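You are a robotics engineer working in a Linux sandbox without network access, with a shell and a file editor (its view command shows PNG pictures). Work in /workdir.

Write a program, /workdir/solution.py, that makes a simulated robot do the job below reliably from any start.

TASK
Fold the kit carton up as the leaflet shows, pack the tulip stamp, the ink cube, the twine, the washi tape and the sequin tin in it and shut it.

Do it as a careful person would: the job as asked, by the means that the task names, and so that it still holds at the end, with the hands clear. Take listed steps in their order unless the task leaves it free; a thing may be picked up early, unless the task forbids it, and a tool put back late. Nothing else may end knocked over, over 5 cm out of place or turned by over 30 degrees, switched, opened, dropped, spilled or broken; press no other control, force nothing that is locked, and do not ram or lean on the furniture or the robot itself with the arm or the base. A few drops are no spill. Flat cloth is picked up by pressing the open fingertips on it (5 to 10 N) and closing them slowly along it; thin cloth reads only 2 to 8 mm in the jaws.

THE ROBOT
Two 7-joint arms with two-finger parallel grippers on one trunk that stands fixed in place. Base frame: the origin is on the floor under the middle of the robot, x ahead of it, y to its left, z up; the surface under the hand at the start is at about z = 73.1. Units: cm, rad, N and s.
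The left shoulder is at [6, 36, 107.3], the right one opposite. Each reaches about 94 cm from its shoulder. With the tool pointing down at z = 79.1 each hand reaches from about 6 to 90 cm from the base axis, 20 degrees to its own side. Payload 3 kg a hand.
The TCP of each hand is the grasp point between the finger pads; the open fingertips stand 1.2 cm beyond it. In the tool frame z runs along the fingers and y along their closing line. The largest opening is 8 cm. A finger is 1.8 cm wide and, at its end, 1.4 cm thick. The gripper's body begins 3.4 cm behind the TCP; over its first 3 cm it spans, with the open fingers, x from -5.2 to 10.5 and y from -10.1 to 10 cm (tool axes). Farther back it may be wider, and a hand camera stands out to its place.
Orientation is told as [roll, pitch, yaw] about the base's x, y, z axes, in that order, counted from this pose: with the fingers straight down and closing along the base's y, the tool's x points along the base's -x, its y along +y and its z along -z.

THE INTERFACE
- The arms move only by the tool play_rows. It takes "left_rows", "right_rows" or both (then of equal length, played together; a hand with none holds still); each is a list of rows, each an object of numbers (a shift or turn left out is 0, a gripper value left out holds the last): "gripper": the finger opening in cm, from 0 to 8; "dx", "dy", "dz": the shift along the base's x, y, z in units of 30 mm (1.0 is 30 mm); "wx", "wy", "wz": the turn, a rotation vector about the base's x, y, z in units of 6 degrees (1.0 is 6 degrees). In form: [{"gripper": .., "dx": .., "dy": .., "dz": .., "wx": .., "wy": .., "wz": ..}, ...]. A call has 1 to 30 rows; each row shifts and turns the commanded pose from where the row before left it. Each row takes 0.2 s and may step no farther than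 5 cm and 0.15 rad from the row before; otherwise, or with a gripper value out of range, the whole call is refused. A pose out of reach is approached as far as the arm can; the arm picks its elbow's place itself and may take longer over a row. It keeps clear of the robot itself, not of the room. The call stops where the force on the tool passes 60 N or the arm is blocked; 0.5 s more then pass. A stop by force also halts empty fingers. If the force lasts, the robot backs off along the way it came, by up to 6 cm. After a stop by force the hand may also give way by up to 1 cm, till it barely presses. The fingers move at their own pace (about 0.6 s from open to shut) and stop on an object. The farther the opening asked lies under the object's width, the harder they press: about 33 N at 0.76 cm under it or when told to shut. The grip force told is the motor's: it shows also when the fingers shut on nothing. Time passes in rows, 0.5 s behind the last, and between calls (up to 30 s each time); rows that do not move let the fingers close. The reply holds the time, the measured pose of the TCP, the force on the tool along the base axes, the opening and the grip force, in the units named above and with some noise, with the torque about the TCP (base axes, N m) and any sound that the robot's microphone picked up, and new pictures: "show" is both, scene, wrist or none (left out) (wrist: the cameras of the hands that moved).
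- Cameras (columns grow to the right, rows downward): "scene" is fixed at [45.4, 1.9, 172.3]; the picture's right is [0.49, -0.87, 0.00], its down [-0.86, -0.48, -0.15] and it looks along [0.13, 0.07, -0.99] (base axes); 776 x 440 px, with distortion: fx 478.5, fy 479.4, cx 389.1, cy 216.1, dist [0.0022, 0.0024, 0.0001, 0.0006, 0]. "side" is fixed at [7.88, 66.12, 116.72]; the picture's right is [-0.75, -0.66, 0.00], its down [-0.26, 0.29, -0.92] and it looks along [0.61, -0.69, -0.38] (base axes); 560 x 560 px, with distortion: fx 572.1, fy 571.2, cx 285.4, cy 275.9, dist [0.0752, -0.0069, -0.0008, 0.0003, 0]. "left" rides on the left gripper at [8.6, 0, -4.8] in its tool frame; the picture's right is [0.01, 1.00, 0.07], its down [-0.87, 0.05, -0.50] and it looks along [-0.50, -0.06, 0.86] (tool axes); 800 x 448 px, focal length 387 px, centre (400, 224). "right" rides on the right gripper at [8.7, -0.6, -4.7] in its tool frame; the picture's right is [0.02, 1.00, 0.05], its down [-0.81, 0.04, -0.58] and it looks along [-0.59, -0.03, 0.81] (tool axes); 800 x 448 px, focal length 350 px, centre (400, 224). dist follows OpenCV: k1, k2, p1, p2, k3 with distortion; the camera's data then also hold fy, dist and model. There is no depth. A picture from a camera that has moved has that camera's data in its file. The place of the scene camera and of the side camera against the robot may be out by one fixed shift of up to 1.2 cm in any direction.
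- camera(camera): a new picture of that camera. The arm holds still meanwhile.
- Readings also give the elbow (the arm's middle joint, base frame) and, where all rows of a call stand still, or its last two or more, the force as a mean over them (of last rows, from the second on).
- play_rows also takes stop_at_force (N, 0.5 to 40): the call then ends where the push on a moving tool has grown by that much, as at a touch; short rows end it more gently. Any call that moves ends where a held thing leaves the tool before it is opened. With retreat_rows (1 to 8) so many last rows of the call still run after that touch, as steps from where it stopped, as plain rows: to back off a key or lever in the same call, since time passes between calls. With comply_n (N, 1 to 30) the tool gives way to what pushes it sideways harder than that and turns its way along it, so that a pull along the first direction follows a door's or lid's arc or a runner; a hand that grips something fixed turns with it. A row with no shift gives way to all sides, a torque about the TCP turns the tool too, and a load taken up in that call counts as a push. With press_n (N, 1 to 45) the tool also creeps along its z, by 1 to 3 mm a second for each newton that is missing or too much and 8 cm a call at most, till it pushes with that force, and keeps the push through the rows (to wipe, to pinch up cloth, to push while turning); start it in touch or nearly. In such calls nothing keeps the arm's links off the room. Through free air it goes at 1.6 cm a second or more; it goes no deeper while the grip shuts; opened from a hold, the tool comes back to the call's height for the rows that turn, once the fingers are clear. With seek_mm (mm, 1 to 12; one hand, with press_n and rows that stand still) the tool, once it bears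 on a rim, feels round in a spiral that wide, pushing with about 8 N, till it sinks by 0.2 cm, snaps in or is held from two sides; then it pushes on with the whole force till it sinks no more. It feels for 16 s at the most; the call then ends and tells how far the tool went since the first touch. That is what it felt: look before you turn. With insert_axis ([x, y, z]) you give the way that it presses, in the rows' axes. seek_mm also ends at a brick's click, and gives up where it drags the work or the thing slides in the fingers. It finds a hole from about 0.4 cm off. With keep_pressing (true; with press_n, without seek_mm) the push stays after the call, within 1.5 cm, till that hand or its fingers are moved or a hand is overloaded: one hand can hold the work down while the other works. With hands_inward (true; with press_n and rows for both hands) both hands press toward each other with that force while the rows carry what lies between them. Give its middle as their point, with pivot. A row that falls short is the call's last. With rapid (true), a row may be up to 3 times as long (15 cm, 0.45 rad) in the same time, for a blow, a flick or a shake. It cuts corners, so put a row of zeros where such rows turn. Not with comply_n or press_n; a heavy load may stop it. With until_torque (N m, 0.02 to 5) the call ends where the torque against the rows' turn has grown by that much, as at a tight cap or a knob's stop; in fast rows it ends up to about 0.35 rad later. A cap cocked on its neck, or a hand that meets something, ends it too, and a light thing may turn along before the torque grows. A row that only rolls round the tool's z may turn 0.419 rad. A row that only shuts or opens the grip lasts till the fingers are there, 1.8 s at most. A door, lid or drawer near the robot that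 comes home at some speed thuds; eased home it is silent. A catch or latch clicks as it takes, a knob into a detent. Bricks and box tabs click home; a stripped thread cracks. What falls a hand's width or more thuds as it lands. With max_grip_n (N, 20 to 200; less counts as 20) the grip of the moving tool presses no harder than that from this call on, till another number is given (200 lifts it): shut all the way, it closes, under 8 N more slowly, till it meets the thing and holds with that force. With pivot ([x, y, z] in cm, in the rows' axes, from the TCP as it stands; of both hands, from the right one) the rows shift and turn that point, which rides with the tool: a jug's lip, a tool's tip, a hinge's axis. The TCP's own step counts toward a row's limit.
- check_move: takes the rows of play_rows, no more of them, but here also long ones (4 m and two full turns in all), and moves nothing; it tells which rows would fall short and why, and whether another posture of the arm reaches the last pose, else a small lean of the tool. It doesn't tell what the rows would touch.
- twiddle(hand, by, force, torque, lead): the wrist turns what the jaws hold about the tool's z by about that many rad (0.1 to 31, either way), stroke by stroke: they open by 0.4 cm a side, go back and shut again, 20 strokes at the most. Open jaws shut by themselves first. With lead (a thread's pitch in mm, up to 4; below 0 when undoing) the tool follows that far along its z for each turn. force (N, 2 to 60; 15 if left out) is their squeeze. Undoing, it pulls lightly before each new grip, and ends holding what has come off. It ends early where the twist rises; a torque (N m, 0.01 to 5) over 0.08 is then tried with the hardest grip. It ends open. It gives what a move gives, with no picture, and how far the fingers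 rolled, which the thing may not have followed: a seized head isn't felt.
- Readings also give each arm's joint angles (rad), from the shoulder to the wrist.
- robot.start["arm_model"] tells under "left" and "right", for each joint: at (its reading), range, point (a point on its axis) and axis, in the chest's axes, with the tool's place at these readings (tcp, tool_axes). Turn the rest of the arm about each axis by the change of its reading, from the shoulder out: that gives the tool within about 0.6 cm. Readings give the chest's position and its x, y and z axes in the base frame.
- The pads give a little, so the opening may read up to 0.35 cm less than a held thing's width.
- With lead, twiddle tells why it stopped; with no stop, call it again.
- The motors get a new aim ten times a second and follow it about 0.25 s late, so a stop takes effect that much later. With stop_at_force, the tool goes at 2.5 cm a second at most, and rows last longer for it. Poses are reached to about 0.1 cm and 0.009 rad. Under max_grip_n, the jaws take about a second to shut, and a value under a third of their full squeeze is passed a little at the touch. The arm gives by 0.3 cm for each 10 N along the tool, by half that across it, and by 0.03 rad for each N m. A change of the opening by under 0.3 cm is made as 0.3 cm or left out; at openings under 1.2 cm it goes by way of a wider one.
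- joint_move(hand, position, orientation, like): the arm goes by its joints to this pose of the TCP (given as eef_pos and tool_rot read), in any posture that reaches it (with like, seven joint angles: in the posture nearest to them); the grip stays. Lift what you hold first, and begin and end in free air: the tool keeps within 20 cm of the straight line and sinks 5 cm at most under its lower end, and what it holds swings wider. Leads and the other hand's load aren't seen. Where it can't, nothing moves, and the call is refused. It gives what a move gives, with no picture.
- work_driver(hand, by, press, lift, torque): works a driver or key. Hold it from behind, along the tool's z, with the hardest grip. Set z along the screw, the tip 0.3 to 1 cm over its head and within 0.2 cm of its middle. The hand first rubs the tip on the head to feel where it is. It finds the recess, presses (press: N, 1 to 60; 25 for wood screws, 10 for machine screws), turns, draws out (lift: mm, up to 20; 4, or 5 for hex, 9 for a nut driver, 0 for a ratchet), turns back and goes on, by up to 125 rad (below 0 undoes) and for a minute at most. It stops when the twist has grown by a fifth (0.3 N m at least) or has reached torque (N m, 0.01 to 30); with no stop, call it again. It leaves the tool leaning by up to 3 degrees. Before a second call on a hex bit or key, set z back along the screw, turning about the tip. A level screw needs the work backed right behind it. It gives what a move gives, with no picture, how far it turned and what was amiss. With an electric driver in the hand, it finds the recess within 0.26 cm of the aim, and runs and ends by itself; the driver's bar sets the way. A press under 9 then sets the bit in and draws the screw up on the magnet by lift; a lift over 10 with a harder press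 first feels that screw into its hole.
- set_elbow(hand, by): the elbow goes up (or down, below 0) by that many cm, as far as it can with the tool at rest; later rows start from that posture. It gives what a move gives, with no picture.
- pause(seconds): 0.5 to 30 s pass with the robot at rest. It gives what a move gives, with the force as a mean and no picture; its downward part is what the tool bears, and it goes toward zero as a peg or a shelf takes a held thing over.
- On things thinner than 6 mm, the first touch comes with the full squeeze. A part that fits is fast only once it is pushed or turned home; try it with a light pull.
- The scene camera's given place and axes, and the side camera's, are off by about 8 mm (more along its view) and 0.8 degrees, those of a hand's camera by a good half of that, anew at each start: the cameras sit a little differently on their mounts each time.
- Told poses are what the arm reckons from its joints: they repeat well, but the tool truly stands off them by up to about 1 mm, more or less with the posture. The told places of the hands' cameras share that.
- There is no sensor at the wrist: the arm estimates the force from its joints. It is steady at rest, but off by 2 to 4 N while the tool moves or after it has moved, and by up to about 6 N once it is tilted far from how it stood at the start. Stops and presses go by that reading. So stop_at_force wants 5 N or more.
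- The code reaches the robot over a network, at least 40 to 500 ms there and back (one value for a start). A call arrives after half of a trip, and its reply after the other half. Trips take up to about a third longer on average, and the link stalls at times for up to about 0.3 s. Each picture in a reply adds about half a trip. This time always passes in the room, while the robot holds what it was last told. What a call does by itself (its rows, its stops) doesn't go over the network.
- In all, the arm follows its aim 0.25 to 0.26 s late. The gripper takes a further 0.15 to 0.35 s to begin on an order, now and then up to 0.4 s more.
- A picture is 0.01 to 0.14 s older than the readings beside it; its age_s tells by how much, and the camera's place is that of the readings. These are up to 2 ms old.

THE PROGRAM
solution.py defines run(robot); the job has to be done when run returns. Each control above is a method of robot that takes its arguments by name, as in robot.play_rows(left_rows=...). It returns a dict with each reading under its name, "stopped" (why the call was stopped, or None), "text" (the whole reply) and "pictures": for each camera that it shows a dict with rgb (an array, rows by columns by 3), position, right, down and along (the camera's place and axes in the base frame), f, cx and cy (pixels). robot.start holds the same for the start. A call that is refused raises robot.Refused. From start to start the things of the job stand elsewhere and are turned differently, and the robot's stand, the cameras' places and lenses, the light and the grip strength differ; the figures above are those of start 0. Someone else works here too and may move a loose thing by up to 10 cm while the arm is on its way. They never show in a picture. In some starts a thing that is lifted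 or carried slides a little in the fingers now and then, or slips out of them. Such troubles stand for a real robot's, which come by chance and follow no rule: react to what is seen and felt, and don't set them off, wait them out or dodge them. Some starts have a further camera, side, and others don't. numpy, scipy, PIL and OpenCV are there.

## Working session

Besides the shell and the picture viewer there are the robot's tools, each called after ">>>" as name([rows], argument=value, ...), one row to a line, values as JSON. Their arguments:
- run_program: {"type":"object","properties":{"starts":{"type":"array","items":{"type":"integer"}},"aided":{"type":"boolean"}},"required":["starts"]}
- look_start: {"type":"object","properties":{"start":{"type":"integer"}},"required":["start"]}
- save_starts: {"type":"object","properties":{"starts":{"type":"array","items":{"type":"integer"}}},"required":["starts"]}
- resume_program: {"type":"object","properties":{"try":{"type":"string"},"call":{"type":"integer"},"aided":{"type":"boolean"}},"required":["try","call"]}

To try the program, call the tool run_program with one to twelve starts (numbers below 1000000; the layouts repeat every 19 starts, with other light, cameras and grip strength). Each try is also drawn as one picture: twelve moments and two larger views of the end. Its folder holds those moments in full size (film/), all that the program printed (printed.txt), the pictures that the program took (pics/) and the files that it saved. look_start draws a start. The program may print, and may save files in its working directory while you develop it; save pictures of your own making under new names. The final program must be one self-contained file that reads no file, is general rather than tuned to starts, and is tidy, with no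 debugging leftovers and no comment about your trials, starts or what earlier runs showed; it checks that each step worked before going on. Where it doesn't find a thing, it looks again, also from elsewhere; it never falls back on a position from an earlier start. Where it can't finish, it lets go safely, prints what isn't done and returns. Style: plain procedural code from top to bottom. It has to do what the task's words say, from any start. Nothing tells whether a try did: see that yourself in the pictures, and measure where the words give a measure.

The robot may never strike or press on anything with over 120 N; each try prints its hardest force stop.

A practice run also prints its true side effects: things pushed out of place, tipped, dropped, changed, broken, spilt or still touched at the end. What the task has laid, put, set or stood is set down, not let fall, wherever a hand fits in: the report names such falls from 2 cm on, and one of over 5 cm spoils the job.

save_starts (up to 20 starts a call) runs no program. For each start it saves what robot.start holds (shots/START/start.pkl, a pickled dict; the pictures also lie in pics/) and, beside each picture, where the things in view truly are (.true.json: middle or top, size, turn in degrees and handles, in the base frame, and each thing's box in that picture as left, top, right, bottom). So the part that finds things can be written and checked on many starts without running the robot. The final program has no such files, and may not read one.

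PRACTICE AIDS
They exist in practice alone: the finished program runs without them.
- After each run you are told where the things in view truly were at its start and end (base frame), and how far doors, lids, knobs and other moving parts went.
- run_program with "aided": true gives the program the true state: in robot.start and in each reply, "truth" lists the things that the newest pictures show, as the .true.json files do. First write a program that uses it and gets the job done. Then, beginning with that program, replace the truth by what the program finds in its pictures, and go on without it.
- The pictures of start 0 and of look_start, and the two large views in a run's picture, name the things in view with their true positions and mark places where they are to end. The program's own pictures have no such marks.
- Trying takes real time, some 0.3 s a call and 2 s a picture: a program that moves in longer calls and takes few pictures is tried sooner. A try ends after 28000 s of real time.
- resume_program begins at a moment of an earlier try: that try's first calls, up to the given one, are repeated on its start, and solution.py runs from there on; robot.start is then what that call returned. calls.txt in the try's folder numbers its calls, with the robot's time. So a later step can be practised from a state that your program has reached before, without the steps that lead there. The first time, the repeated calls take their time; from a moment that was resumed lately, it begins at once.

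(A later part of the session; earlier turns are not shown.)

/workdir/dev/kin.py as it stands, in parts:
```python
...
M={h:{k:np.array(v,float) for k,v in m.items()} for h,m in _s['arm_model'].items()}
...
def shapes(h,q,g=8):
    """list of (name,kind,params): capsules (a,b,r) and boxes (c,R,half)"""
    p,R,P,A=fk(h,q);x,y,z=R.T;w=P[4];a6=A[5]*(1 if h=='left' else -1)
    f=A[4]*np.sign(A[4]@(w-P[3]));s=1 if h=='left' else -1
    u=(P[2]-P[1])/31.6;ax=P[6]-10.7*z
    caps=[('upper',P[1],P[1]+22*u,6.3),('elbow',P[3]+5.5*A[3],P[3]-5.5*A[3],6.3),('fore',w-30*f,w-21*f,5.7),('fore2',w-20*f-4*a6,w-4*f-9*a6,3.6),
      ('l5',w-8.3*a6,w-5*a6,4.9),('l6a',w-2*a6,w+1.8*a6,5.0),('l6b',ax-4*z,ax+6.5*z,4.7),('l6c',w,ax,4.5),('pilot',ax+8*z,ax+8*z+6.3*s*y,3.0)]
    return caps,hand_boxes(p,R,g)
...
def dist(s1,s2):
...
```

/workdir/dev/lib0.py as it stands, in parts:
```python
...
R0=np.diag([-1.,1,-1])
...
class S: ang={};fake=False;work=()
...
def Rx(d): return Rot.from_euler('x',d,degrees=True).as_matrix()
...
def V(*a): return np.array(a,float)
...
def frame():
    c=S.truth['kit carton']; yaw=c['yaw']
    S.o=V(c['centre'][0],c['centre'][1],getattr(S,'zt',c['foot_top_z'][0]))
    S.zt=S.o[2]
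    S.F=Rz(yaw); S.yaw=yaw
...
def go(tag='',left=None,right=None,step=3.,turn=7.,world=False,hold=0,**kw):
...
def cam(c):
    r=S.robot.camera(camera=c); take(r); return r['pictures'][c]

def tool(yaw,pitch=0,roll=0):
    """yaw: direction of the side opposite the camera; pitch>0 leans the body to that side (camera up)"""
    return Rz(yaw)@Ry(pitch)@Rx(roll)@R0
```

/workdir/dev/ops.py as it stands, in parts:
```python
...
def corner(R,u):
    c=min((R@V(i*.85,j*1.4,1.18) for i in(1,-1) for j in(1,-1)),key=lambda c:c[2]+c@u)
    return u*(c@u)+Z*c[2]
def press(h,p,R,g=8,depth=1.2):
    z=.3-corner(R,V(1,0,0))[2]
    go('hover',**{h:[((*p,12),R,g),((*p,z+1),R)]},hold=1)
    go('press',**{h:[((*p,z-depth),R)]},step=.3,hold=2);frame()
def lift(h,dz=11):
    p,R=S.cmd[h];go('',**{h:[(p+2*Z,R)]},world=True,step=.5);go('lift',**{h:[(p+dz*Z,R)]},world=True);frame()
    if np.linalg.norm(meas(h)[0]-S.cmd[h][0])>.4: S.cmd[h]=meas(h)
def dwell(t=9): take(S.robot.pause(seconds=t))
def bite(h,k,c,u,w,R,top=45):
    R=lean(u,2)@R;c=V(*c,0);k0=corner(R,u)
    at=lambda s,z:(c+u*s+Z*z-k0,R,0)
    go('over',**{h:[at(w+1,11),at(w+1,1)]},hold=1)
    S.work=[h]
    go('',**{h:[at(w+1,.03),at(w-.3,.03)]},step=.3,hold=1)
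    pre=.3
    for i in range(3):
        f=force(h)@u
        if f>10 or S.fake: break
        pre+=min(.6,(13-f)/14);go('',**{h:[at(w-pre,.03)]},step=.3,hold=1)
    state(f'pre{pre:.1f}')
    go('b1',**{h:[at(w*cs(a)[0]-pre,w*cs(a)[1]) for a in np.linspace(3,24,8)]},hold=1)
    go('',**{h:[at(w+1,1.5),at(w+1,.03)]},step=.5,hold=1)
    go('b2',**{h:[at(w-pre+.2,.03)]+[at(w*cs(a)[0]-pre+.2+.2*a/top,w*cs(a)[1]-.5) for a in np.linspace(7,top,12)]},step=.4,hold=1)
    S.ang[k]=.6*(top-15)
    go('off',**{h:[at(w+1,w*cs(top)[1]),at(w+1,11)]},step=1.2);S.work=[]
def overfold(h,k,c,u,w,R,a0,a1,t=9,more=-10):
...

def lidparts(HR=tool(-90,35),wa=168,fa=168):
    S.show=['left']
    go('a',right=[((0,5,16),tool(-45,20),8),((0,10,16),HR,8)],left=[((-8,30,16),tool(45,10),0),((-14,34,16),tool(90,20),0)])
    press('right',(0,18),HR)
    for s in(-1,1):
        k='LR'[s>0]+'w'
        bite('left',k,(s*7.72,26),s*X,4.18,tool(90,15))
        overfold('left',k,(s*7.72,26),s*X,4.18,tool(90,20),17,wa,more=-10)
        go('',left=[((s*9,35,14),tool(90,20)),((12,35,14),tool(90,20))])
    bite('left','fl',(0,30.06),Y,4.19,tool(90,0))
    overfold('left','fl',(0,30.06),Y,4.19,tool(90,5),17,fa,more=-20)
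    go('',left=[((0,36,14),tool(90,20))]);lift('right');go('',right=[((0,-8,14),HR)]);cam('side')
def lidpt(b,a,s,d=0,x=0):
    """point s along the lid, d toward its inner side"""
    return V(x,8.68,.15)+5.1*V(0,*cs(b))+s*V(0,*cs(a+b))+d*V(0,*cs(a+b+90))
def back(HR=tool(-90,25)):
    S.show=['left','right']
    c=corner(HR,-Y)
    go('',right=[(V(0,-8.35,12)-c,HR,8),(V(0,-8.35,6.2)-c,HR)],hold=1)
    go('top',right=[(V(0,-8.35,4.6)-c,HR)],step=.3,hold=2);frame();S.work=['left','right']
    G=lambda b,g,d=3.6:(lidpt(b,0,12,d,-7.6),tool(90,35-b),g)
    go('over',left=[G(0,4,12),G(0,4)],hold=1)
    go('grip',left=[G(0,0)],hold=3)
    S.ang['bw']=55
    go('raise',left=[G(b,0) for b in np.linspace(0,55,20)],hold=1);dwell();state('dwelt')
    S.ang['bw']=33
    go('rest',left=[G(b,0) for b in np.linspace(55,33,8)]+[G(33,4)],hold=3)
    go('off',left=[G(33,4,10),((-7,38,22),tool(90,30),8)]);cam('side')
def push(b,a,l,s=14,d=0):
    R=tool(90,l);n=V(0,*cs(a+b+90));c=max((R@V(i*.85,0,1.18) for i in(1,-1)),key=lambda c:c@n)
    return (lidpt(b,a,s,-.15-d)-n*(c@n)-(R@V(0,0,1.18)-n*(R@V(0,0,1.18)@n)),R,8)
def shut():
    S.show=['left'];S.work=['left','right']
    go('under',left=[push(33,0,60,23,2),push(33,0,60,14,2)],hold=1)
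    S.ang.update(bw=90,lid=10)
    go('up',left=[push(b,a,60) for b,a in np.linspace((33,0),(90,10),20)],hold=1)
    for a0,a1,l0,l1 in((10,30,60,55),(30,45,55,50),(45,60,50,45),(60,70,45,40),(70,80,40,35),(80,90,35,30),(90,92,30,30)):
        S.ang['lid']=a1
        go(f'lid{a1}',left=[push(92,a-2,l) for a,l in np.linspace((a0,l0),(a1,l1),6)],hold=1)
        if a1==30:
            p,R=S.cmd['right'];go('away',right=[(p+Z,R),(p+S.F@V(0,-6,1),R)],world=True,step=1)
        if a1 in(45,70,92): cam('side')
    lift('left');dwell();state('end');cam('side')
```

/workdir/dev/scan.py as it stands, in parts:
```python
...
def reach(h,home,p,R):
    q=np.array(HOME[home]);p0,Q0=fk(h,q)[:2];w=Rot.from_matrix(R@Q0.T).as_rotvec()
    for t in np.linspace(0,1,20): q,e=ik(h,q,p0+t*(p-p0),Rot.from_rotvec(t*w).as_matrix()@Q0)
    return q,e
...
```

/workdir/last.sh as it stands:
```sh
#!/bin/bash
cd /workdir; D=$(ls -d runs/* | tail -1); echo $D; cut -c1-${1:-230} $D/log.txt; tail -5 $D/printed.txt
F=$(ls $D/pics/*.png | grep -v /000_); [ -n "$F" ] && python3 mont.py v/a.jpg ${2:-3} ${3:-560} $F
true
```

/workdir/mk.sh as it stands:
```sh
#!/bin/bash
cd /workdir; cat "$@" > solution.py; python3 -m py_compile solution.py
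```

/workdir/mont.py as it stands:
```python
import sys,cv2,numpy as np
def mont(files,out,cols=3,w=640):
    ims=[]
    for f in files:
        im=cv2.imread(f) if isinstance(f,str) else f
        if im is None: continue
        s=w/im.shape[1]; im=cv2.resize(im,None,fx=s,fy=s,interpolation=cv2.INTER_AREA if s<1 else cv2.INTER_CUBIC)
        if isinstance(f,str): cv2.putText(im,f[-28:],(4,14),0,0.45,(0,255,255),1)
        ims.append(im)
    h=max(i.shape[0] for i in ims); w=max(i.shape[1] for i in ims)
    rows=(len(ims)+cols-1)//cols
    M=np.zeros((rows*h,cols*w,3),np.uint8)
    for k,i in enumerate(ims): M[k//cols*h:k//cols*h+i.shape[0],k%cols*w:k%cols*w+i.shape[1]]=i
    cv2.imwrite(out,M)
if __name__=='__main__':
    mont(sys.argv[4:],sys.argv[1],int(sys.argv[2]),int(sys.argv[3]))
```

```bash
cd /workdir && cat > dev/s2.py <<'E'
import sys;sys.path.insert(0,'/workdir/dev')
from scan import *
from functools import lru_cache
CS=((52,-20),(52,-6),(59,-20),(59,-6))
@lru_cache(None)
def sh(h,c,p,t,g):
    q,e=reach(h,'up',V(*c,73)+V(*p),tool(*t));m=np.minimum(q-M[h]['range'][:,0],M[h]['range'][:,1]-q)
    return shapes(h,q,g),(round(m.min(),2).item(),h[0]+str(m.argmin()+1))
def ev2(L,R,cs=CS):
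    d=(99,);l=(99,)
    for c in cs:
        a,la=sh('left',c,*L);b,lb=sh('right',c,*R);d=min(d,dist(a,b));l=min(l,la,lb)
    return f"{d[0]:4.1f} {d[1]}/{d[2]}"+(f" {l[0]}{l[1]}" if l[0]<.2 else '')
if __name__=='__main__':
  for H in [((0,17,1.7),(-90,35),8),((0,17,1.7),(-70,35),8),((0,17,1.7),(-50,35),8),((0,17,1.7),(-105,35),8),((0,17,1.7),(90,-20),8)]:
    print(H)
    for n,L in dict(bn15=((-13,26.5,3),(90,15),0),bn25=((-13,26.5,3),(90,25),0),bf15=((12,26.5,3),(90,15),0),on20=((-6,26,3),(90,20),0),on30=((-6,26,3),(90,30),0),on40=((-6,26,3),(90,40),0),of30=((6,26,3),(90,30),0),fb0=((0,34.3,3),(90,2),0),fb0x=((4.5,34.3,3),(90,2),0),fbY=((0,35,3),(0,0),0),fbY2=((4.5,35,3),(0,20),0),fo30=((0,27.5,3),(90,30),0),fo30x=((4.5,27.5,3),(90,30),0),fo15=((4.5,31,4),(90,15),0)).items(): print('  ',n,ev2(L,H),end=';')
    print()
E
time python3 dev/s2.py
```

```text
((0, 17, 1.7), (-90, 35), 8)
   bn15 -0.1 l5/l5;   bn25  1.8 l5/l5;   bf15  0.3 l5/l5;   on20 -1.7 l5/l5;   on30  2.3 l5/l5;   on40  2.8 cam/cam;   of30  2.0 l5/l5;   fb0  1.3 cam/cam 0.14l7;   fb0x  1.8 cam/cam 0.18l7;   fbY  2.4 body2/cam;   fbY2  3.4 body2/cam;   fo30 -0.9 cam/cam;   fo30x  1.3 cam/cam;   fo15  1.3 cam/cam;
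((0, 17, 1.7), (-70, 35), 8)
   bn15  2.1 l5/l5;   bn25  3.6 l5/l5;   bf15  0.0 cam/body2;   on20 -0.0 l5/l5;   on30  1.0 cam/cam;   on40  1.0 cam/cam;   of30  2.3 l5/l5;   fb0  1.1 cam/cam 0.14l7;   fb0x  3.5 cam/cam 0.18l7;   fbY  2.2 body2/cam;   fbY2  4.8 body2/cam;   fo30 -0.9 cam/cam;   fo30x  2.5 cam/cam;   fo15  2.8 cam/cam;
((0, 17, 1.7), (-50, 35), 8)
   bn15  3.1 body2/cam;   bn25  4.1 body2/cam;   bf15 -1.3 cam/body2;   on20 -0.4 cam/cam;   on30 -0.4 cam/cam;   on40  0.5 cam/cam;   of30  0.3 cam/body2;   fb0  1.7 cam/cam 0.14l7;   fb0x  2.3 cam/body2 0.18l7;   fbY  2.7 body2/cam;   fbY2  1.6 body/body;   fo30 -0.2 cam/cam;   fo30x  2.0 cam/body2;   fo15  2.5 cam/body2;
((0, 17, 1.7), (-105, 35), 8)
   bn15 -1.2 l5/l5;   bn25  0.3 l5/l5;   bf15  0.4 l5/l5;   on20 -3.2 l5/l5;   on30  1.2 l5/l5;   on40  3.7 cam/cam;   of30  1.4 cam/cam;   fb0  1.1 cam/cam 0.14l7;   fb0x  1.6 l5/l5 0.18l7;   fbY  2.2 body2/cam;   fbY2  3.2 body2/cam;   fo30 -0.9 cam/cam;   fo30x -0.1 cam/cam;   fo15  0.0 cam/cam;
((0, 17, 1.7), (90, -20), 8)
   bn15  1.0 l5/l5;   bn25  0.5 l5/l5;   bf15  0.9 cam/body2;   on20 -0.8 l5/l5;   on30  2.6 l5/l5;   on40  3.7 cam/bbox;   of30  2.8 cam/bbox;   fb0  3.6 cam/bbox 0.14l7;   fb0x  3.8 cam/bbox 0.18l7;   fbY  4.2 body/bbox;   fbY2  4.6 body/bbox;   fo30  2.0 cam/bbox;   fo30x  2.3 cam/bbox;   fo15  3.3 cam/bbox;
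real	0m1.778s
user	0m1.931s
sys	0m0.040s
```

```bash
cd /workdir && python3 - <<'E'
s=open('dev/ops.py').read()
a=s.index('def lidparts');b=s.index('def lidpt')
s=s[:a]+'''def shift(dy):
    R=tool(0,0);S.show=['right'];S.work=['right']
    go('',right=[(V(0,-8.35,12),R,4),(V(0,-8.35,3.5),R,4)],hold=1);go('grip',right=[(V(0,-8.35,3.5),R,0)],hold=2)
    go('shift',right=[(V(0,-8.35+dy,3.5),R,0)],step=1,hold=1);go('',right=[(V(0,-8.35+dy,3.5),R,5)],hold=2);lift('right');S.work=[]
def wings(wa=168):
    S.show=['right']
    go('a',right=[((0,0,16),tool(-45,10),0),((-13,12,16),tool(-90,15),0)],left=[((0,32,16),tool(45,20),8),((0,34,16),tool(90,35),8)])
    press('left',(0,32),tool(90,35))
    for s in(-1,1):
        k='LR'[s>0]+'w'
        bite('right',k,(s*7.72,20.5),s*X,4.18,tool(-90,12))
        overfold('right',k,(s*7.72,20.5),s*X,4.18,tool(-90,15),17,wa,more=7)
        go('',right=[((s*9,12,14),tool(-90,20)),((12*(s<0),12,14),tool(-90,20))])
    lift('left');go('',left=[((0,38,14),tool(90,10),0)])
def flap(fa=168):
    S.show=['left'];HR=tool(-70,30)
    press('right',(-1,18),HR)
    bite('left','fl',(4,30.06),Y,4.19,tool(90,0))
    go('',left=[((4,38,14),tool(90,10),0)]);lift('right');HR=tool(-90,10);press('right',(0,3),HR)
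    overfold('left','fl',(0,30.06),Y,4.19,tool(90,5),17,fa,more=10)
    go('',left=[((0,36,14),tool(0,0))]);lift('right');go('',right=[((0,-8,14),HR)]);cam('side')
'''+s[b:]
s=s.replace("G=lambda b,g,d=3.6:(lidpt(b,0,12,d,-7.6),tool(90,35-b),g)","G=lambda b,g,d=3.6:(lidpt(b,0,16.28+.1*d,d),Rx(b-6)@R0,g)").replace("go('off',left=[G(33,4,10),((-7,38,22),tool(90,30),8)])","go('off',left=[G(30,4,8),((0,38,22),tool(45,10),8),((0,38,22),tool(90,40),8)])").replace('55,20)]','50,20)]').replace('55,33,8)]+[G(33,4)]','50,30,8)]+[G(30,4)]').replace("push(33,","push(30,").replace("((33,0)","((30,0)").replace("S.ang['bw']=55","S.ang['bw']=50").replace("S.ang['bw']=33","S.ang['bw']=30")
s=s.replace("(p+S.F@V(0,-6,1),R)]","(p+S.F@V(0,-7,1),R)]")
open('dev/ops.py','w').write(s)
E
cat > dev/e8.py <<'E'
def main(robot):
    S.ang.update({k:90 for k in 'Ls Rs Lfe Rfe Lbe Rbe fw wt iw'.split()})
    shift(-10)
    if S.fake: S.truth['kit carton']['centre'][1]-=10;frame()
    wings();flap();back();shut()
E
./mk.sh dev/lib0.py dev/ops.py dev/e8.py; python3 dev/fake.py 13
```

```text
a lim(0.0, 'r7') IKERR 0.026
hover lim(0.0, 'r7')
press lim(0.0, 'r7')
over lim(0.0, 'r7') IKERR 0.010
pre0.3 lim(0.16, 'r7')
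b1 lim(0.15, 'r7')
b2 lim(0.14, 'r7')
off lim(0.0, 'r7')
over lim(0.17, 'r7')
over lim(0.08, 'r7')
pre0.3 lim(0.07, 'r7')
b1 lim(0.11, 'r7')
b2 lim(0.07, 'r7')
off lim(0.08, 'r7')
over lim(0.15, 'r7')
fold lim(0.16, 'r7')
hover card(0.3, 'rfing', 'Lw')
press card(-1.1, 'rbody', 'Rw')
over arms(1.7, 'l5', 'l5') card(-1.1, 'rbody', 'Rw')
pre0.3 arms(0.7, 'l5', 'l5') card(-1.1, 'rbody', 'Rw')
b1 arms(0.2, 'l5', 'l5') card(-1.1, 'rbody', 'Rw')
b2 arms(-0.2, 'l5', 'l5') card(-1.1, 'rbody', 'Rw')
off card(-1.1, 'rbody', 'Rw')
lift card(-1.1, 'rbody', 'Rw')
hover card(0.2, 'rbody', 'Ls')
press card(-1.1, 'rbody', 'Ls')
over card(-1.1, 'rbody', 'Ls')
fold card(-1.1, 'rbody', 'Ls')
off card(-1.1, 'rbody', 'Ls')
lift card(-1.1, 'rbody', 'Ls')
top card(-0.2, 'rtip', 'fw')
lid80 arms(1.3, 'cam', 'cam')
lid90 arms(-0.9, 'cam', 'cam')
lid92 arms(-0.7, 'cam', 'cam')
lift arms(-1.4, 'cam', 'l5')
```

```bash
cd /workdir && python3 - <<'E'
s=open('dev/ops.py').read()
s=s.replace("go('shift',right=[(V(0,-8.35+dy,3.5),R,0)],step=1,hold=1);go('',right=[(V(0,-8.35+dy,3.5),R,5)],hold=2);","S.o=S.o+dy*Y;S.F=np.eye(3);S.yaw=0\n    if S.fake: S.truth['kit carton']['centre'][1]+=dy;S.truth['kit carton']['yaw']=0\n    go('shift',right=[(V(0,-8.35,3.5),R,0)],step=1,hold=1);go('',right=[(V(0,-8.35,3.5),R,5)],hold=2);")
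s=s.replace("HR=tool(-70,30)\n    press('right',(-1,18),HR)","HR=tool(90,-18);go('',right=[((0,8,16),tool(0),8),((0,12,16),HR)])\n    press('right',(0,17.8),HR)")
s=s.replace("(4,30.06)","(0,30.06)").replace("HR=tool(-90,10);press('right',(0,3),HR)","top(HR)").replace(";lift('right');go('',right=[((0,-8,14),HR)]);cam('side')",";frame();cam('side')")
a=s.index("def back(");b=s.index("    G=lambda b,g")
s=s[:a]+'''def top(HR):
    c=corner(HR,-Y)
    go('',right=[(V(0,-8.35,12)-c,HR,8),(V(0,-8.35,6.2)-c,HR)],hold=1)
    go('top',right=[(V(0,-8.35,4.6)-c,HR)],step=.3,hold=2);frame()
def back():
    S.show=['left','right'];S.work=['left','right']
'''+s[b:]
open('dev/ops.py','w').write(s)
E
cat > dev/e8.py <<'E'
def main(robot):
    S.ang.update({k:90 for k in 'Ls Rs Lfe Rfe Lbe Rbe fw wt iw'.split()})
    shift(-10);wings();flap();back();shut()
E
./mk.sh dev/lib0.py dev/ops.py dev/e8.py; python3 dev/fake.py 13
```

```text
a lim(0.07, 'r7')
hover lim(0.07, 'r7')
press lim(0.07, 'r7')
over lim(0.0, 'r7') IKERR 0.007
pre0.3 lim(0.14, 'r7')
b1 lim(0.14, 'r7')
b2 lim(0.13, 'r7')
off lim(0.0, 'r7')
over lim(0.19, 'r7')
over lim(0.11, 'r7')
pre0.3 lim(0.13, 'r7')
b1 lim(0.14, 'r7')
b2 lim(0.13, 'r7')
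off lim(0.11, 'r7')
over lim(0.18, 'r7')
fold lim(0.19, 'r7')
hover card(0.2, 'rfing', 'Lw')
press card(0.0, 'rbody', 'Lw')
over card(0.0, 'rbody', 'Lw')
pre0.3 card(0.0, 'rbody', 'Lw')
b1 card(0.0, 'rbody', 'Lw')
b2 card(0.0, 'rbody', 'Lw')
off card(0.0, 'rbody', 'Lw')
lift card(0.0, 'rbody', 'Lw')
top card(-0.3, 'rtip', 'fw')
over card(-0.3, 'rtip', 'fw')
fold card(-0.3, 'rtip', 'fw')
off card(-0.3, 'rtip', 'fw')
over card(-0.3, 'rtip', 'fw')
lift arms(1.7, 'cam', 'l5')
```

>>> resume_program(try="031_start32", call=112, aided=true)

```text
start 32: the program ran to its end; ended at 662 s after 84 calls; force stops 0; side effects: none; picture: runs/032_start32/film.png
truly, at the start (base frame, cm): kit carton middle [57.2, -1.3, 73.4], turned -9.0 degrees; tulip stamp middle [81.4, 0.3, 74.3], turned 153.0 degrees; kit carton inside top [57.3, -1.1, 73.6], turned -9.0 degrees; ink cube middle [78.8, 13.1, 74.2], turned -39.0 degrees; twine middle [71.6, -18.4, 74.3], turned -81.0 degrees; washi tape middle [80.9, -32.5, 74.1], turned 16.0 degrees; sequin tin middle [77.4, -5.0, 74.2], turned -159.0 degrees; model window wall middle [62.9, -45.0, 79.6], turned -15.0 degrees; model tulip middle [51.6, -47.4, 76.9], turned -105.0 degrees; kit carton back wall middle [58.9, 9.8, 73.4], turned to -0.0 degrees (shut 90.0, open 0.0); kit carton inner wall middle [54.7, -18.0, 73.4], turned to 0.0 degrees (shut 90.0, open 0.0); kit carton lid middle [60.6, 20.4, 73.4], turned to 0.0 degrees (shut 90.0, open 0.0); kit carton wall top middle [55.1, -15.2, 73.4], turned to -0.0 degrees (shut 90.0, open 0.0); kit carton left lid wing middle [51.0, 22.2, 73.4], turned to 0.0 degrees (shut 90.0, open 0.0); kit carton left back ear middle [48.4, 11.4, 73.4], turned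 to 0.0 degrees (shut 90.0, open 0.0); kit carton right lid wing middle [70.2, 19.3, 73.4], turned to 0.0 degrees (shut 90.0, open 0.0)
truly, at the end (base frame, cm): kit carton middle [58.0, -11.3, 73.4], turned 0.0 degrees; tulip stamp middle [81.4, 0.3, 74.3], turned 153.0 degrees; ink cube middle [78.8, 13.1, 74.2], turned -39.0 degrees; twine middle [71.7, -18.4, 74.3], turned -81.0 degrees; washi tape middle [80.9, -32.5, 74.1], turned 16.0 degrees; sequin tin middle [77.4, -5.0, 74.2], turned -159.0 degrees; kit carton wall top middle [57.9, -19.7, 78.6], turned to 81.7 degrees (shut 90.0, open 0.0); kit carton front wall middle [57.9, -20.0, 76.0], turned to 89.5 degrees (shut 90.0, open 0.0); kit carton inner wall middle [57.9, -19.3, 76.1], turned to 97.5 degrees (shut 90.0, open 0.0); kit carton right front ear middle [63.2, -19.7, 76.0], turned to 89.6 degrees (shut 90.0, open 0.0); kit carton right side middle [66.2, -11.3, 76.0], turned to 89.3 degrees (shut 90.0, open 0.0); kit carton left side middle [49.8, -11.3, 76.0], turned to 89.3 degrees (shut 90.0, open 0.0); model window wall middle [62.9, -45.0, 79.6], turned -15.0 degrees; kit carton right back ear middle [63.4, -3.0, 76.0], turned to 90.1 degrees (shut 90.0, open 0.0); kit carton left back ear middle [52.7, -2.9, 76.0], turned to 89.4 degrees (shut 90.0, open 0.0); wall rack middle [59.9, -46.7, 74.6], turned -105.0 degrees
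truly, parts that move: kit carton back wall turns from 90 (shut) to 0 (open) degrees: -0 at the start, -2.4 to 0.2 on the way, -0 at the end; kit carton inner wall turns from 90 (shut) to 0 (open) degrees: 0 at the start, 0 to 109.1 on the way, 97.5 at the end; kit carton lid turns from 90 (shut) to 0 (open) degrees: 0 at the start, -4.6 to 0.1 on the way, 0 at the end; kit carton wall top turns from 90 (shut) to 0 (open) degrees: -0 at the start, -0 to 82.5 on the way, 81.7 at the end; kit carton left lid wing turns from 90 (shut) to 0 (open) degrees: 0 at the start, 0 to 19.8 on the way, 4.2 at the end; kit carton left back ear turns from 90 (shut) to 0 (open) degrees: 0 at the start, 0 to 89.6 on the way, 89.4 at the end; kit carton right lid wing turns from 90 (shut) to 0 (open) degrees: 0 at the start, 0 to 161.6 on the way, 96.5 at the end; kit carton front wall turns from 90 (shut) to 0 (open) degrees: 90.2 at the start, 89.5 to 90.4 on the way, 89.5 at the end
```

```bash
cd /workdir && ./last.sh 260 3 520| sed -E 's/ (Lfe|Rfe|wt|iw|fw|Ls|Rs)=[0-9]+//g'
```

```text
runs/032_start32
grip t400 n3 R[-0.09,-8.36,3.57] F[1,0,-1] g0.94 C[0.0,0.0,0.1] y0 t0 Lbe=90
shift t403 n4 R[-0.01,-8.36,3.56] F[0,0,1] g0.94 C[0.1,0.0,0.1] y0 t0
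lift t408 n7 R[-0.14,-8.37,14.49] F[0,0,0] g4.94 C[0.1,0.0,0.1] y0 t0
a t412 n8 R[-13.07,11.86,16.08] F[2,2,1] g0.0 C[0.0,0.0,0.1] y0 t0 Lbe=90 Rbe=90
hover t415 n9 R[-13.1,11.91,16.1] F[1,0,0] g0.0 C[0.0,0.0,0.1] y0 t0 Lbe=90 Rbe=90
press t418 n10 R[-13.18,11.9,16.12] F[0,0,0] g0.0 C[0.0,0.0,0.1] y0 t0 Lbe=90 Rbe=90
over t420 n11 R[-14.57,20.4,2.37] F[1,1,0] g0.0 C[0.0,0.0,0.1] y0 t0 Lbe=90 Rbe=90
pre1.2 t427 n14 R[-12.73,20.38,1.46] F[-11,-2,2] g0.0 C[0.8,0.2,0.1] y1 t0 Lbe=90 Rbe=90
b1 t429 n15 R[-12.43,20.41,2.89] F[-9,-1,-1] g0.0 C[1.2,0.3,0.6] y1 t3 Lbe=90 Rbe=90 bw=-2 lid=-4 Lw=12 fl=3
b2 t437 n17 R[-12.01,20.42,3.64] F[-11,-2,-1] g0.0 C[1.6,0.3,0.9] y2 t3 Lbe=90 Rbe=90 bw=-2 lid=-5 Lw=20 fl=4
off t441 n18 R[-14.47,20.45,12.34] F[0,1,0] g0.0 C[1.1,0.2,0.1] y1 t0 Lbe=90 Rbe=90 Lw=4
over t443 n19 R[-14.4,20.42,2.75] F[1,2,1] g0.0 C[1.1,0.2,0.1] y1 t0 Lbe=90 Rbe=90 Lw=4
fold t451 n21 R[-6.09,20.46,2.38] F[0,2,1] g0.0 C[1.0,0.2,0.1] y1 t0 Lbe=90 Rbe=90 Lw=4
dwelt t461 n22 R[-6.09,20.45,2.39] F[0,2,1] g0.0 C[1.0,0.2,0.1] y1 t0 Lbe=90 Rbe=90 Lw=4
off t465 n23 R[-10.81,20.44,12.56] F[2,1,-1] g0.0 C[1.0,0.2,0.1] y1 t0 Lbe=90 Rbe=90 Lw=4
over t470 n25 R[14.15,20.49,2.37] F[0,0,1] g0.0 C[1.0,0.2,0.1] y1 t0 Lbe=90 Rbe=90 Lw=4
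pre0.3 t474 n26 R[13.31,20.14,1.6] F[10,-3,0] g0.0 C[-0.2,0.2,0.1] y-1 t0 Lbe=90 Rbe=90 Lw=4 Rw=2
b1 t476 n27 R[13.0,20.2,3.24] F[11,-2,-2] g0.0 C[-0.4,0.2,0.6] y-1 t3 Lbe=90 Rbe=90 bw=-2 lid=-4 Lw=4 Rw=16 fl=4
b2 t483 n29 R[12.36,20.34,3.99] F[9,1,0] g0.0 C[-0.8,0.1,0.5] y-2 t2 Lbe=90 Rbe=90 bw=-2 lid=-3 Lw=4 Rw=30 fl=3
off t486 n30 R[14.2,20.42,12.45] F[-1,2,-1] g0.0 C[-0.5,0.1,0.1] y-1 t0 Lbe=90 Rbe=90 Lw=4 Rw=10
over t488 n31 R[14.09,20.47,2.84] F[1,0,-1] g0.0 C[-0.5,0.1,0.1] y-1 t0 Lbe=90 Rbe=90 Lw=4 Rw=10
fold t496 n33 R[5.82,20.54,2.77] F[-2,1,6] g0.0 C[-0.5,0.1,0.1] y-1 t0 Lbe=90 Rbe=90 Lw=4 Rw=161
dwelt t506 n34 R[5.82,20.54,2.72] F[0,3,5] g0.0 C[-0.4,0.1,0.1] y-1 t0 Lbe=90 Rbe=90 Lw=4 Rw=162
off t510 n35 R[10.44,20.49,12.63] F[1,1,0] g0.0 C[-0.4,0.1,0.1] y-1 t0 Lbe=90 Rbe=90 Lw=4 Rw=96
lift t516 n38 R[-0.1,11.98,14.17] F[-1,1,1] g0.0 C[-0.2,0.1,0.1] y0 t0 Lbe=90 Rbe=90 Lw=4 Rw=96
hover t527 n41 L[0.01,38.06,13.95] F[-1,-1,2] g0.0 C[0.0,0.0,0.1] y0 t0 Lbe=90 Rbe=90 Lw=4 Rw=96
press t530 n42 L[-0.03,38.05,13.98] F[-1,0,2] g0.0 C[0.2,0.1,0.1] y0 t0 Lbe=90 Rbe=90 Lw=4 Rw=96
over t532 n43 L[-0.05,36.16,2.1] F[-1,0,0] g0.0 C[0.0,0.0,0.1] y0 t0 Lbe=90 Rbe=90 Lw=4 Rw=96
pre0.6 t537 n45 L[0.04,35.06,1.23] F[-1,13,4] g0.0 C[0.1,-0.2,0.1] y0 t0 Lbe=90 Rbe=90 Lw=4 Rw=96
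b1 t540 n46 L[-0.02,34.19,2.87] F[-1,0,1] g0.0 C[0.1,-0.2,0.1] y0 t0 Lbe=90 Rbe=90 Lw=4 Rw=96 fl=1
b2 t546 n48 L[-0.04,33.77,3.6] F[-1,0,1] g0.0 C[0.1,-0.2,0.1] y0 t0 Lbe=90 Rbe=90 Lw=4 Rw=96
off t550 n49 L[0.01,36.19,12.11] F[0,0,1] g0.0 C[0.1,-0.2,0.1] y0 t0 Lbe=90 Rbe=90 Lw=4 Rw=96
lift t555 n52 L[4.01,38.07,13.96] F[-1,0,1] g0.0 C[0.0,-0.2,0.1] y0 t0 Lbe=90 Rbe=90 Lw=4 Rw=96
top t561 n54 L[3.99,38.27,13.98] F[0,-1,0] g0.0 C[0.0,0.0,0.1] y0 t0 Lbe=90 Rbe=90
over t564 n55 L[-0.01,36.32,2.37] F[0,0,1] g0.0 C[0.0,0.0,0.1] y0 t0 Rw=96
fold t572 n57 L[0.02,28.08,1.72] F[-1,0,1] g0.0 C[0.0,0.0,0.1] y0 t0 Lw=4 Rw=96
dwelt t582 n58 L[0.02,28.07,1.73] F[-1,0,1] g0.0 C[0.0,0.0,0.1] y0 t0 Lw=4 Rw=96
off t586 n59 L[-0.03,32.72,11.92] F[-2,0,1] g0.0 C[0.0,0.0,0.1] y0 t0 Rw=96
over t592 n62 L[0.01,30.52,3.73] F[-1,0,0] g3.99 R[0.1,-9.46,6.34] F[-1,0,19] g7.94 C[0.0,0.0,0.1] y0 t0 Rw=96
grip t595 n63 L[0.0,30.57,3.67] F[-1,1,1] g0.0 R[0.1,-9.46,6.34] F[-1,0,18] g7.94 C[0.0,0.0,0.1] y0 t0 Rw=96
raise t600 n64 L[0.0,20.04,19.04] F[0,1,0] g0.0 R[0.11,-9.46,6.34] F[0,-1,18] g7.94 C[0.0,0.0,0.1] y0 t0 Rbe=90 Rw=96
dwelt t610 n65 L[0.0,20.05,19.04] F[0,1,0] g0.0 R[0.11,-9.46,6.34] F[0,0,18] g7.94 C[0.1,0.0,0.1] y0 t0 Rbe=90 Rw=96
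rest t614 n66 L[-0.03,25.83,14.19] F[0,0,1] g3.99 R[0.14,-9.45,6.35] F[0,0,18] g7.94 C[0.1,0.0,0.1] y0 t0 Rw=96
off t618 n67 L[-0.02,38.08,21.96] F[-1,0,2] g8.0 R[0.14,-9.46,6.35] F[0,-1,18] g7.96 C[0.1,0.0,0.1] y0 t0 Lbe=89 Rbe=90
under t622 n69 L[0.0,27.79,7.69] F[1,1,2] g8.0 C[0.1,0.0,0.1] y0 t0 Rw=96
up t627 n70 L[0.0,7.78,19.68] F[0,2,1] g8.0 C[0.1,0.0,0.1] y0 t0 Lbe=89 Rbe=90
lid30 t629 n71 L[-0.03,2.75,18.15] F[-1,1,2] g8.0 C[0.1,0.0,0.1] y0 t0 Lbe=89 Rbe=90
away t632 n72 L[0.01,2.77,18.14] F[-1,0,1] g8.0 C[0.0,0.0,0.1] y0 t0 Lbe=89 Rbe=90
lid45 t634 n73 L[0.03,-0.26,16.02] F[0,0,1] g8.0 C[0.0,0.0,0.1] y0 t0 Lbe=89 Rbe=90
lid60 t637 n75 L[0.02,-2.54,13.42] F[0,0,1] g8.0 C[0.0,0.0,0.1] y0 t0 Lbe=89 Rbe=90
lid70 t640 n76 L[0.06,-3.7,11.36] F[0,0,0] g8.0 C[0.0,0.0,0.1] y0 t0 Lbe=89 Rbe=90
lid80 t643 n78 L[0.02,-4.47,9.09] F[-1,0,1] g8.0 C[0.0,0.0,0.1] y0 t0 Lbe=89 Rbe=90
lid90 t645 n79 L[0.08,-4.84,6.83] F[0,0,1] g8.0 C[0.0,0.0,0.1] y0 t0 Lbe=89 Rbe=90
lid92 t648 n80 L[0.07,-4.83,6.39] F[0,0,2] g8.0 C[0.0,0.0,0.1] y0 t0 Lbe=89 Rbe=90
lift t652 n83 L[0.05,-4.88,15.52] F[-1,0,1] g8.0 C[0.0,0.0,0.1] y0 t0 Rbe=90 |left hand out of reach,approached as far as the arm can: row 3 (row 3: the arm would meet the other arm; short by 1.9 cm and 0.0 rad)
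end t662 n84 L[0.08,-4.87,15.49] F[-1,0,1] g8.0 C[0.0,0.0,0.1] y0 t0 Rbe=90
```

```bash
cd /workdir && python3 - <<'E'
s=open('dev/ops.py').read()
s=s.replace("def bite(h,k,c,u,w,R,top=45):","def bite(h,k,c,u,w,R,top=45,first=24):").replace("np.linspace(3,24,8)","np.linspace(3,first,8)")
s=s.replace("bite('right',k,(s*7.72,20.5),s*X,4.18,tool(-90,12))","bite('right',k,(s*7.72,20.5),s*X,4.18,tool(-90,12),55,30);frame()")
s=s.replace("press('left',(0,32),tool(90,35))","press('left',(0,31),tool(90,35))")
s=s.replace("go('',left=[((0,38,14),tool(90,10),0)])\ndef","go('',left=[((0,38,14),tool(0,0),0)])\ndef")
s=s.replace("bite('left','fl',(0,30.06),Y,4.19,tool(90,0))","bite('left','fl',(0,30.06),Y,4.19,tool(0,5),50,27)").replace("go('',left=[((4,38,14),tool(90,10),0)]);lift","lift")
s=s.replace("Y,4.19,tool(90,5),17,fa,more=10)","Y,4.19,tool(0,5),17,fa,more=0)")
open('dev/ops.py','w').write(s)
E
cat > dev/e8.py <<'E'
def main(robot):
    S.ang.update({k:90 for k in 'Ls Rs Lfe Rfe Lbe Rbe fw wt iw'.split()})
    if S.fake: shift(-10)
    wings();flap();back();shut()
E
./mk.sh dev/lib0.py dev/ops.py dev/e8.py; python3 dev/fake.py 13 | grep arms
```

```text
lift arms(1.7, 'cam', 'l5')
```

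>>> resume_program(try="032_start32", call=119, aided=true)

```text
start 32: the program ran to its end; ended at 665 s after 77 calls; force stops 0; side effects: kit box roll is still touched; picture: runs/033_start32/film.png
truly, at the start (base frame, cm): kit carton middle [57.2, -1.3, 73.4], turned -9.0 degrees; tulip stamp middle [81.4, 0.3, 74.3], turned 153.0 degrees; kit carton inside top [57.3, -1.1, 73.6], turned -9.0 degrees; ink cube middle [78.8, 13.1, 74.2], turned -39.0 degrees; twine middle [71.6, -18.4, 74.3], turned -81.0 degrees; washi tape middle [80.9, -32.5, 74.1], turned 16.0 degrees; sequin tin middle [77.4, -5.0, 74.2], turned -159.0 degrees; model window wall middle [62.9, -45.0, 79.6], turned -15.0 degrees; model tulip middle [51.6, -47.4, 76.9], turned -105.0 degrees; kit carton back wall middle [58.9, 9.8, 73.4], turned to -0.0 degrees (shut 90.0, open 0.0); kit carton inner wall middle [54.7, -18.0, 73.4], turned to 0.0 degrees (shut 90.0, open 0.0); kit carton lid middle [60.6, 20.4, 73.4], turned to 0.0 degrees (shut 90.0, open 0.0); kit carton wall top middle [55.1, -15.2, 73.4], turned to -0.0 degrees (shut 90.0, open 0.0); kit carton left lid wing middle [51.0, 22.2, 73.4], turned to 0.0 degrees (shut 90.0, open 0.0); kit carton left back ear middle [48.4, 11.4, 73.4], turned to 0.0 degrees (shut 90.0, open 0.0); kit carton right lid wing middle [70.2, 19.3, 73.4], turned to 0.0 degrees (shut 90.0, open 0.0)
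truly, at the end (base frame, cm): kit carton middle [58.4, -18.1, 73.4], turned 0.0 degrees; tulip stamp middle [81.4, 0.3, 74.3], turned 153.0 degrees; kit carton inside top [58.4, -17.9, 73.6], turned 0.0 degrees; ink cube middle [78.8, 13.1, 74.2], turned -39.0 degrees; twine middle [71.7, -18.4, 74.3], turned -81.0 degrees; washi tape middle [80.9, -32.5, 74.1], turned 16.0 degrees; sequin tin middle [77.4, -5.0, 74.2], turned -159.0 degrees; kit carton wall top middle [58.4, -26.5, 78.6], turned to 81.6 degrees (shut 90.0, open 0.0); kit carton front wall middle [58.4, -26.8, 76.0], turned to 89.5 degrees (shut 90.0, open 0.0); kit carton inner wall middle [58.4, -26.1, 76.1], turned to 97.5 degrees (shut 90.0, open 0.0); kit carton right front ear middle [63.7, -26.4, 76.0], turned to 89.6 degrees (shut 90.0, open 0.0); kit carton left side middle [50.2, -18.2, 76.0], turned to 89.2 degrees (shut 90.0, open 0.0); kit carton right side middle [66.5, -18.1, 76.0], turned to 89.2 degrees (shut 90.0, open 0.0); kit carton right back ear middle [63.6, -9.8, 76.0], turned to 90.1 degrees (shut 90.0, open 0.0); kit carton left back ear middle [53.0, -9.8, 76.0], turned to 89.4 degrees (shut 90.0, open 0.0); kit carton back wall middle [58.3, -7.0, 74.1], turned to 14.9 degrees (shut 90.0, open 0.0)
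truly, parts that move: kit carton back wall turns from 90 (shut) to 0 (open) degrees: -0 at the start, -2.4 to 15.4 on the way, 14.9 at the end; kit carton inner wall turns from 90 (shut) to 0 (open) degrees: 0 at the start, 0 to 97.9 on the way, 97.5 at the end; kit carton lid turns from 90 (shut) to 0 (open) degrees: 0 at the start, -4.7 to 14.4 on the way, -1.9 at the end; kit carton wall top turns from 90 (shut) to 0 (open) degrees: -0 at the start, -0 to 82.5 on the way, 81.6 at the end; kit carton left lid wing turns from 90 (shut) to 0 (open) degrees: 0 at the start, 0 to 14.1 on the way, 1.5 at the end; kit carton left back ear turns from 90 (shut) to 0 (open) degrees: 0 at the start, 0 to 89.6 on the way, 89.4 at the end; kit carton right lid wing turns from 90 (shut) to 0 (open) degrees: 0 at the start, 0 to 165.5 on the way, 99 at the end; kit carton front wall turns from 90 (shut) to 0 (open) degrees: 89.5 at the start, 89.5 to 89.6 on the way, 89.5 at the end
```

```bash
cd /workdir && ./last.sh 260 3 520| sed -E 's/ (Lfe|Rfe|wt|iw|fw|Ls|Rs)=[0-9]+//g; s/ [LR]be=(89|90)//g' | grep -v '^over\|^hover'
```

```text
runs/033_start32
a t416 n2 R[-12.95,12.02,15.97] F[1,0,1] g0.0 C[0.0,0.0,0.1] y0 t0
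press t422 n4 R[-13.08,12.05,16.04] F[0,1,0] g0.0 C[0.0,0.0,0.1] y0 t0
pre0.9 t429 n7 R[-12.89,20.54,1.39] F[-11,-1,6] g0.0 C[0.6,0.1,0.1] y1 t0
b1 t432 n8 R[-12.42,20.59,3.17] F[-9,1,-3] g0.0 C[1.1,0.2,0.9] y1 t3 bw=-2 lid=-5 Lw=14 fl=4
b2 t439 n10 R[-11.17,20.56,4.23] F[0,0,-1] g0.0 C[1.1,0.2,0.1] y1 t0 Lw=1
off t443 n11 R[-14.38,20.62,12.23] F[0,0,1] g0.0 C[1.0,0.2,0.1] y1 t0 Lw=1
fold t453 n14 R[-6.0,20.59,2.23] F[1,2,1] g0.0 C[0.4,0.1,0.1] y0 t0 Lw=1
dwelt t463 n15 R[-6.01,20.59,2.23] F[1,1,1] g0.0 C[0.3,0.1,0.1] y0 t0 Lw=1
off t467 n16 R[-10.71,20.63,12.32] F[1,2,-1] g0.0 C[0.3,0.1,0.1] y0 t0 Lw=1
pre0.9 t477 n20 R[12.81,20.3,1.42] F[10,-1,2] g0.0 C[-0.8,0.0,0.1] y-1 t0 Lw=1
b1 t480 n21 R[12.3,20.28,3.41] F[13,-3,0] g0.0 C[-1.2,0.0,0.5] y-2 t3 bw=-2 lid=-4 Lw=2 Rw=20 fl=3
b2 t487 n23 R[11.26,20.57,4.23] F[6,0,0] g0.0 C[-1.3,-0.1,0.1] y-2 t0 Lw=2 Rw=48
off t490 n24 R[14.27,20.67,12.22] F[0,0,0] g0.0 C[-1.2,-0.1,0.1] y-2 t0 Lw=2 Rw=22
fold t501 n27 R[5.93,20.72,2.51] F[0,-1,6] g0.0 C[0.2,0.0,0.1] y1 t0 Lw=2 Rw=164
dwelt t511 n28 R[5.94,20.73,2.47] F[0,-1,5] g0.0 C[0.2,0.0,0.1] y1 t0 Lw=2 Rw=166
off t515 n29 R[10.47,20.79,12.42] F[1,1,0] g0.0 C[0.2,0.0,0.1] y1 t0 Lw=2 Rw=99
lift t520 n32 R[-0.01,12.26,13.96] F[0,2,0] g0.0 C[0.4,0.0,0.1] y1 t0 Lw=2 Rw=99
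press t536 n36 L[-0.06,38.11,13.99] F[0,0,0] g0.0 C[0.1,0.1,0.1] y0 t0 Lw=2 Rw=99
pre0.7 t543 n39 L[-0.02,35.56,1.33] F[-1,14,7] g0.0 C[0.0,-0.1,0.1] y0 t0 Lw=2 Rw=99
b1 t546 n40 L[-0.03,35.06,3.09] F[0,13,1] g0.0 C[0.1,-0.1,0.1] y0 t0 Lw=2 Rw=99 fl=25
b2 t553 n42 L[-0.08,34.16,3.96] F[-1,6,4] g0.0 C[0.1,-0.1,0.1] y0 t0 Lw=2 Rw=99 fl=49
off t557 n43 L[-0.03,36.77,12.06] F[-2,-1,0] g0.0 C[0.1,-0.1,0.1] y0 t0 Lw=2 Rw=99 fl=21
lift t560 n45 L[-0.01,36.77,12.05] F[-2,0,0] g0.0 C[-0.1,0.0,0.1] y0 t0 Lw=2 Rw=99 fl=21
top t566 n47 L[0.05,36.79,12.07] F[-1,0,0] g0.0 C[0.1,0.0,0.1] y1 t0 Rw=99 fl=21
fold t577 n50 L[0.02,28.34,2.18] F[-1,-1,4] g0.0 C[0.1,-0.1,0.1] y-1 t0 Lw=2 Rw=99 fl=167
dwelt t587 n51 L[0.02,28.35,2.16] F[0,-1,3] g0.0 C[0.1,-0.1,0.1] y0 t0 Lw=2 Rw=99 fl=168
off t590 n52 L[-0.04,33.09,12.09] F[-1,2,0] g0.0 C[0.1,-0.1,0.1] y0 t0 Lw=2 Rw=99 fl=101
grip t597 n56 L[-0.07,30.52,3.72] F[-1,0,1] g0.27 R[-0.18,-9.19,6.44] F[-1,0,23] g7.96 C[0.0,0.0,0.1] y0 t0 Lw=2 Rw=99 fl=84
raise t602 n57 L[-0.1,20.02,19.05] F[-1,2,0] g0.27 R[-0.14,-9.23,6.43] F[1,-1,22] g7.96 C[0.1,0.1,0.2] y-1 t0 lid=14 Rw=99 fl=81
dwelt t612 n58 L[-0.09,20.01,19.04] F[0,2,0] g0.27 R[-0.11,-9.21,6.43] F[1,-1,22] g7.96 C[0.1,0.1,0.2] y0 t0 lid=13 Rw=99 fl=81
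rest t616 n59 L[-0.06,25.76,14.08] F[0,1,0] g3.99 R[-0.11,-9.2,6.43] F[2,-1,22] g7.96 C[0.1,0.1,0.1] y0 t0 lid=-2 Rw=99 fl=84
off t621 n60 L[-0.01,38.08,21.94] F[-1,0,0] g7.98 R[-0.11,-9.2,6.43] F[1,-1,22] g7.96 C[0.1,0.1,0.1] y0 t0 fl=84
under t624 n62 L[-0.02,27.77,7.62] F[-1,1,2] g7.98 C[0.1,0.1,0.1] y0 t0 lid=-2 Lw=2 Rw=99 fl=129
up t629 n63 L[-0.04,7.71,19.63] F[-1,2,2] g7.98 C[0.1,0.1,0.1] y-1 t0 bw=15
lid30 t631 n64 L[0.06,2.66,18.04] F[-1,0,1] g7.98 C[0.1,0.1,0.1] y-1 t0 bw=15
away t634 n65 L[0.06,2.68,18.04] F[-1,0,2] g7.98 C[-0.2,-6.8,0.1] y-1 t0 bw=15
lid45 t636 n66 L[0.07,-0.28,15.96] F[-1,-1,1] g7.98 C[-0.1,-6.9,0.1] y-1 t0 bw=15
lid60 t639 n68 L[-0.01,-2.63,13.29] F[0,0,1] g7.98 C[-0.1,-6.9,0.1] y-1 t0 bw=15
lid70 t642 n69 L[-0.02,-3.74,11.29] F[-1,-1,2] g7.98 C[-0.1,-6.9,0.1] y-1 t0 bw=15
lid80 t645 n71 L[0.02,-4.51,9.09] F[0,1,2] g7.98 C[-0.1,-6.9,0.1] y-1 t0 bw=15
lid90 t647 n72 L[-0.03,-4.89,6.71] F[-1,0,0] g7.98 C[-0.1,-6.9,0.1] y-1 t0 bw=15
lid92 t650 n73 L[-0.01,-4.86,6.31] F[-1,0,1] g7.98 C[-0.1,-6.9,0.1] y-1 t0 bw=15
lift t654 n76 L[-0.0,-4.86,14.07] F[-1,0,0] g7.98 C[-0.1,-6.9,0.1] y-1 t0 bw=15 |left hand out of reach,approached as far as the arm can: row 3 (row 3: the arm would meet the other arm; short by 3.0 cm and 0.0 rad)
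end t664 n77 L[0.07,2.03,14.05] F[-1,0,0] g7.98 C[0.0,0.0,0.1] y0 t0 bw=15
```

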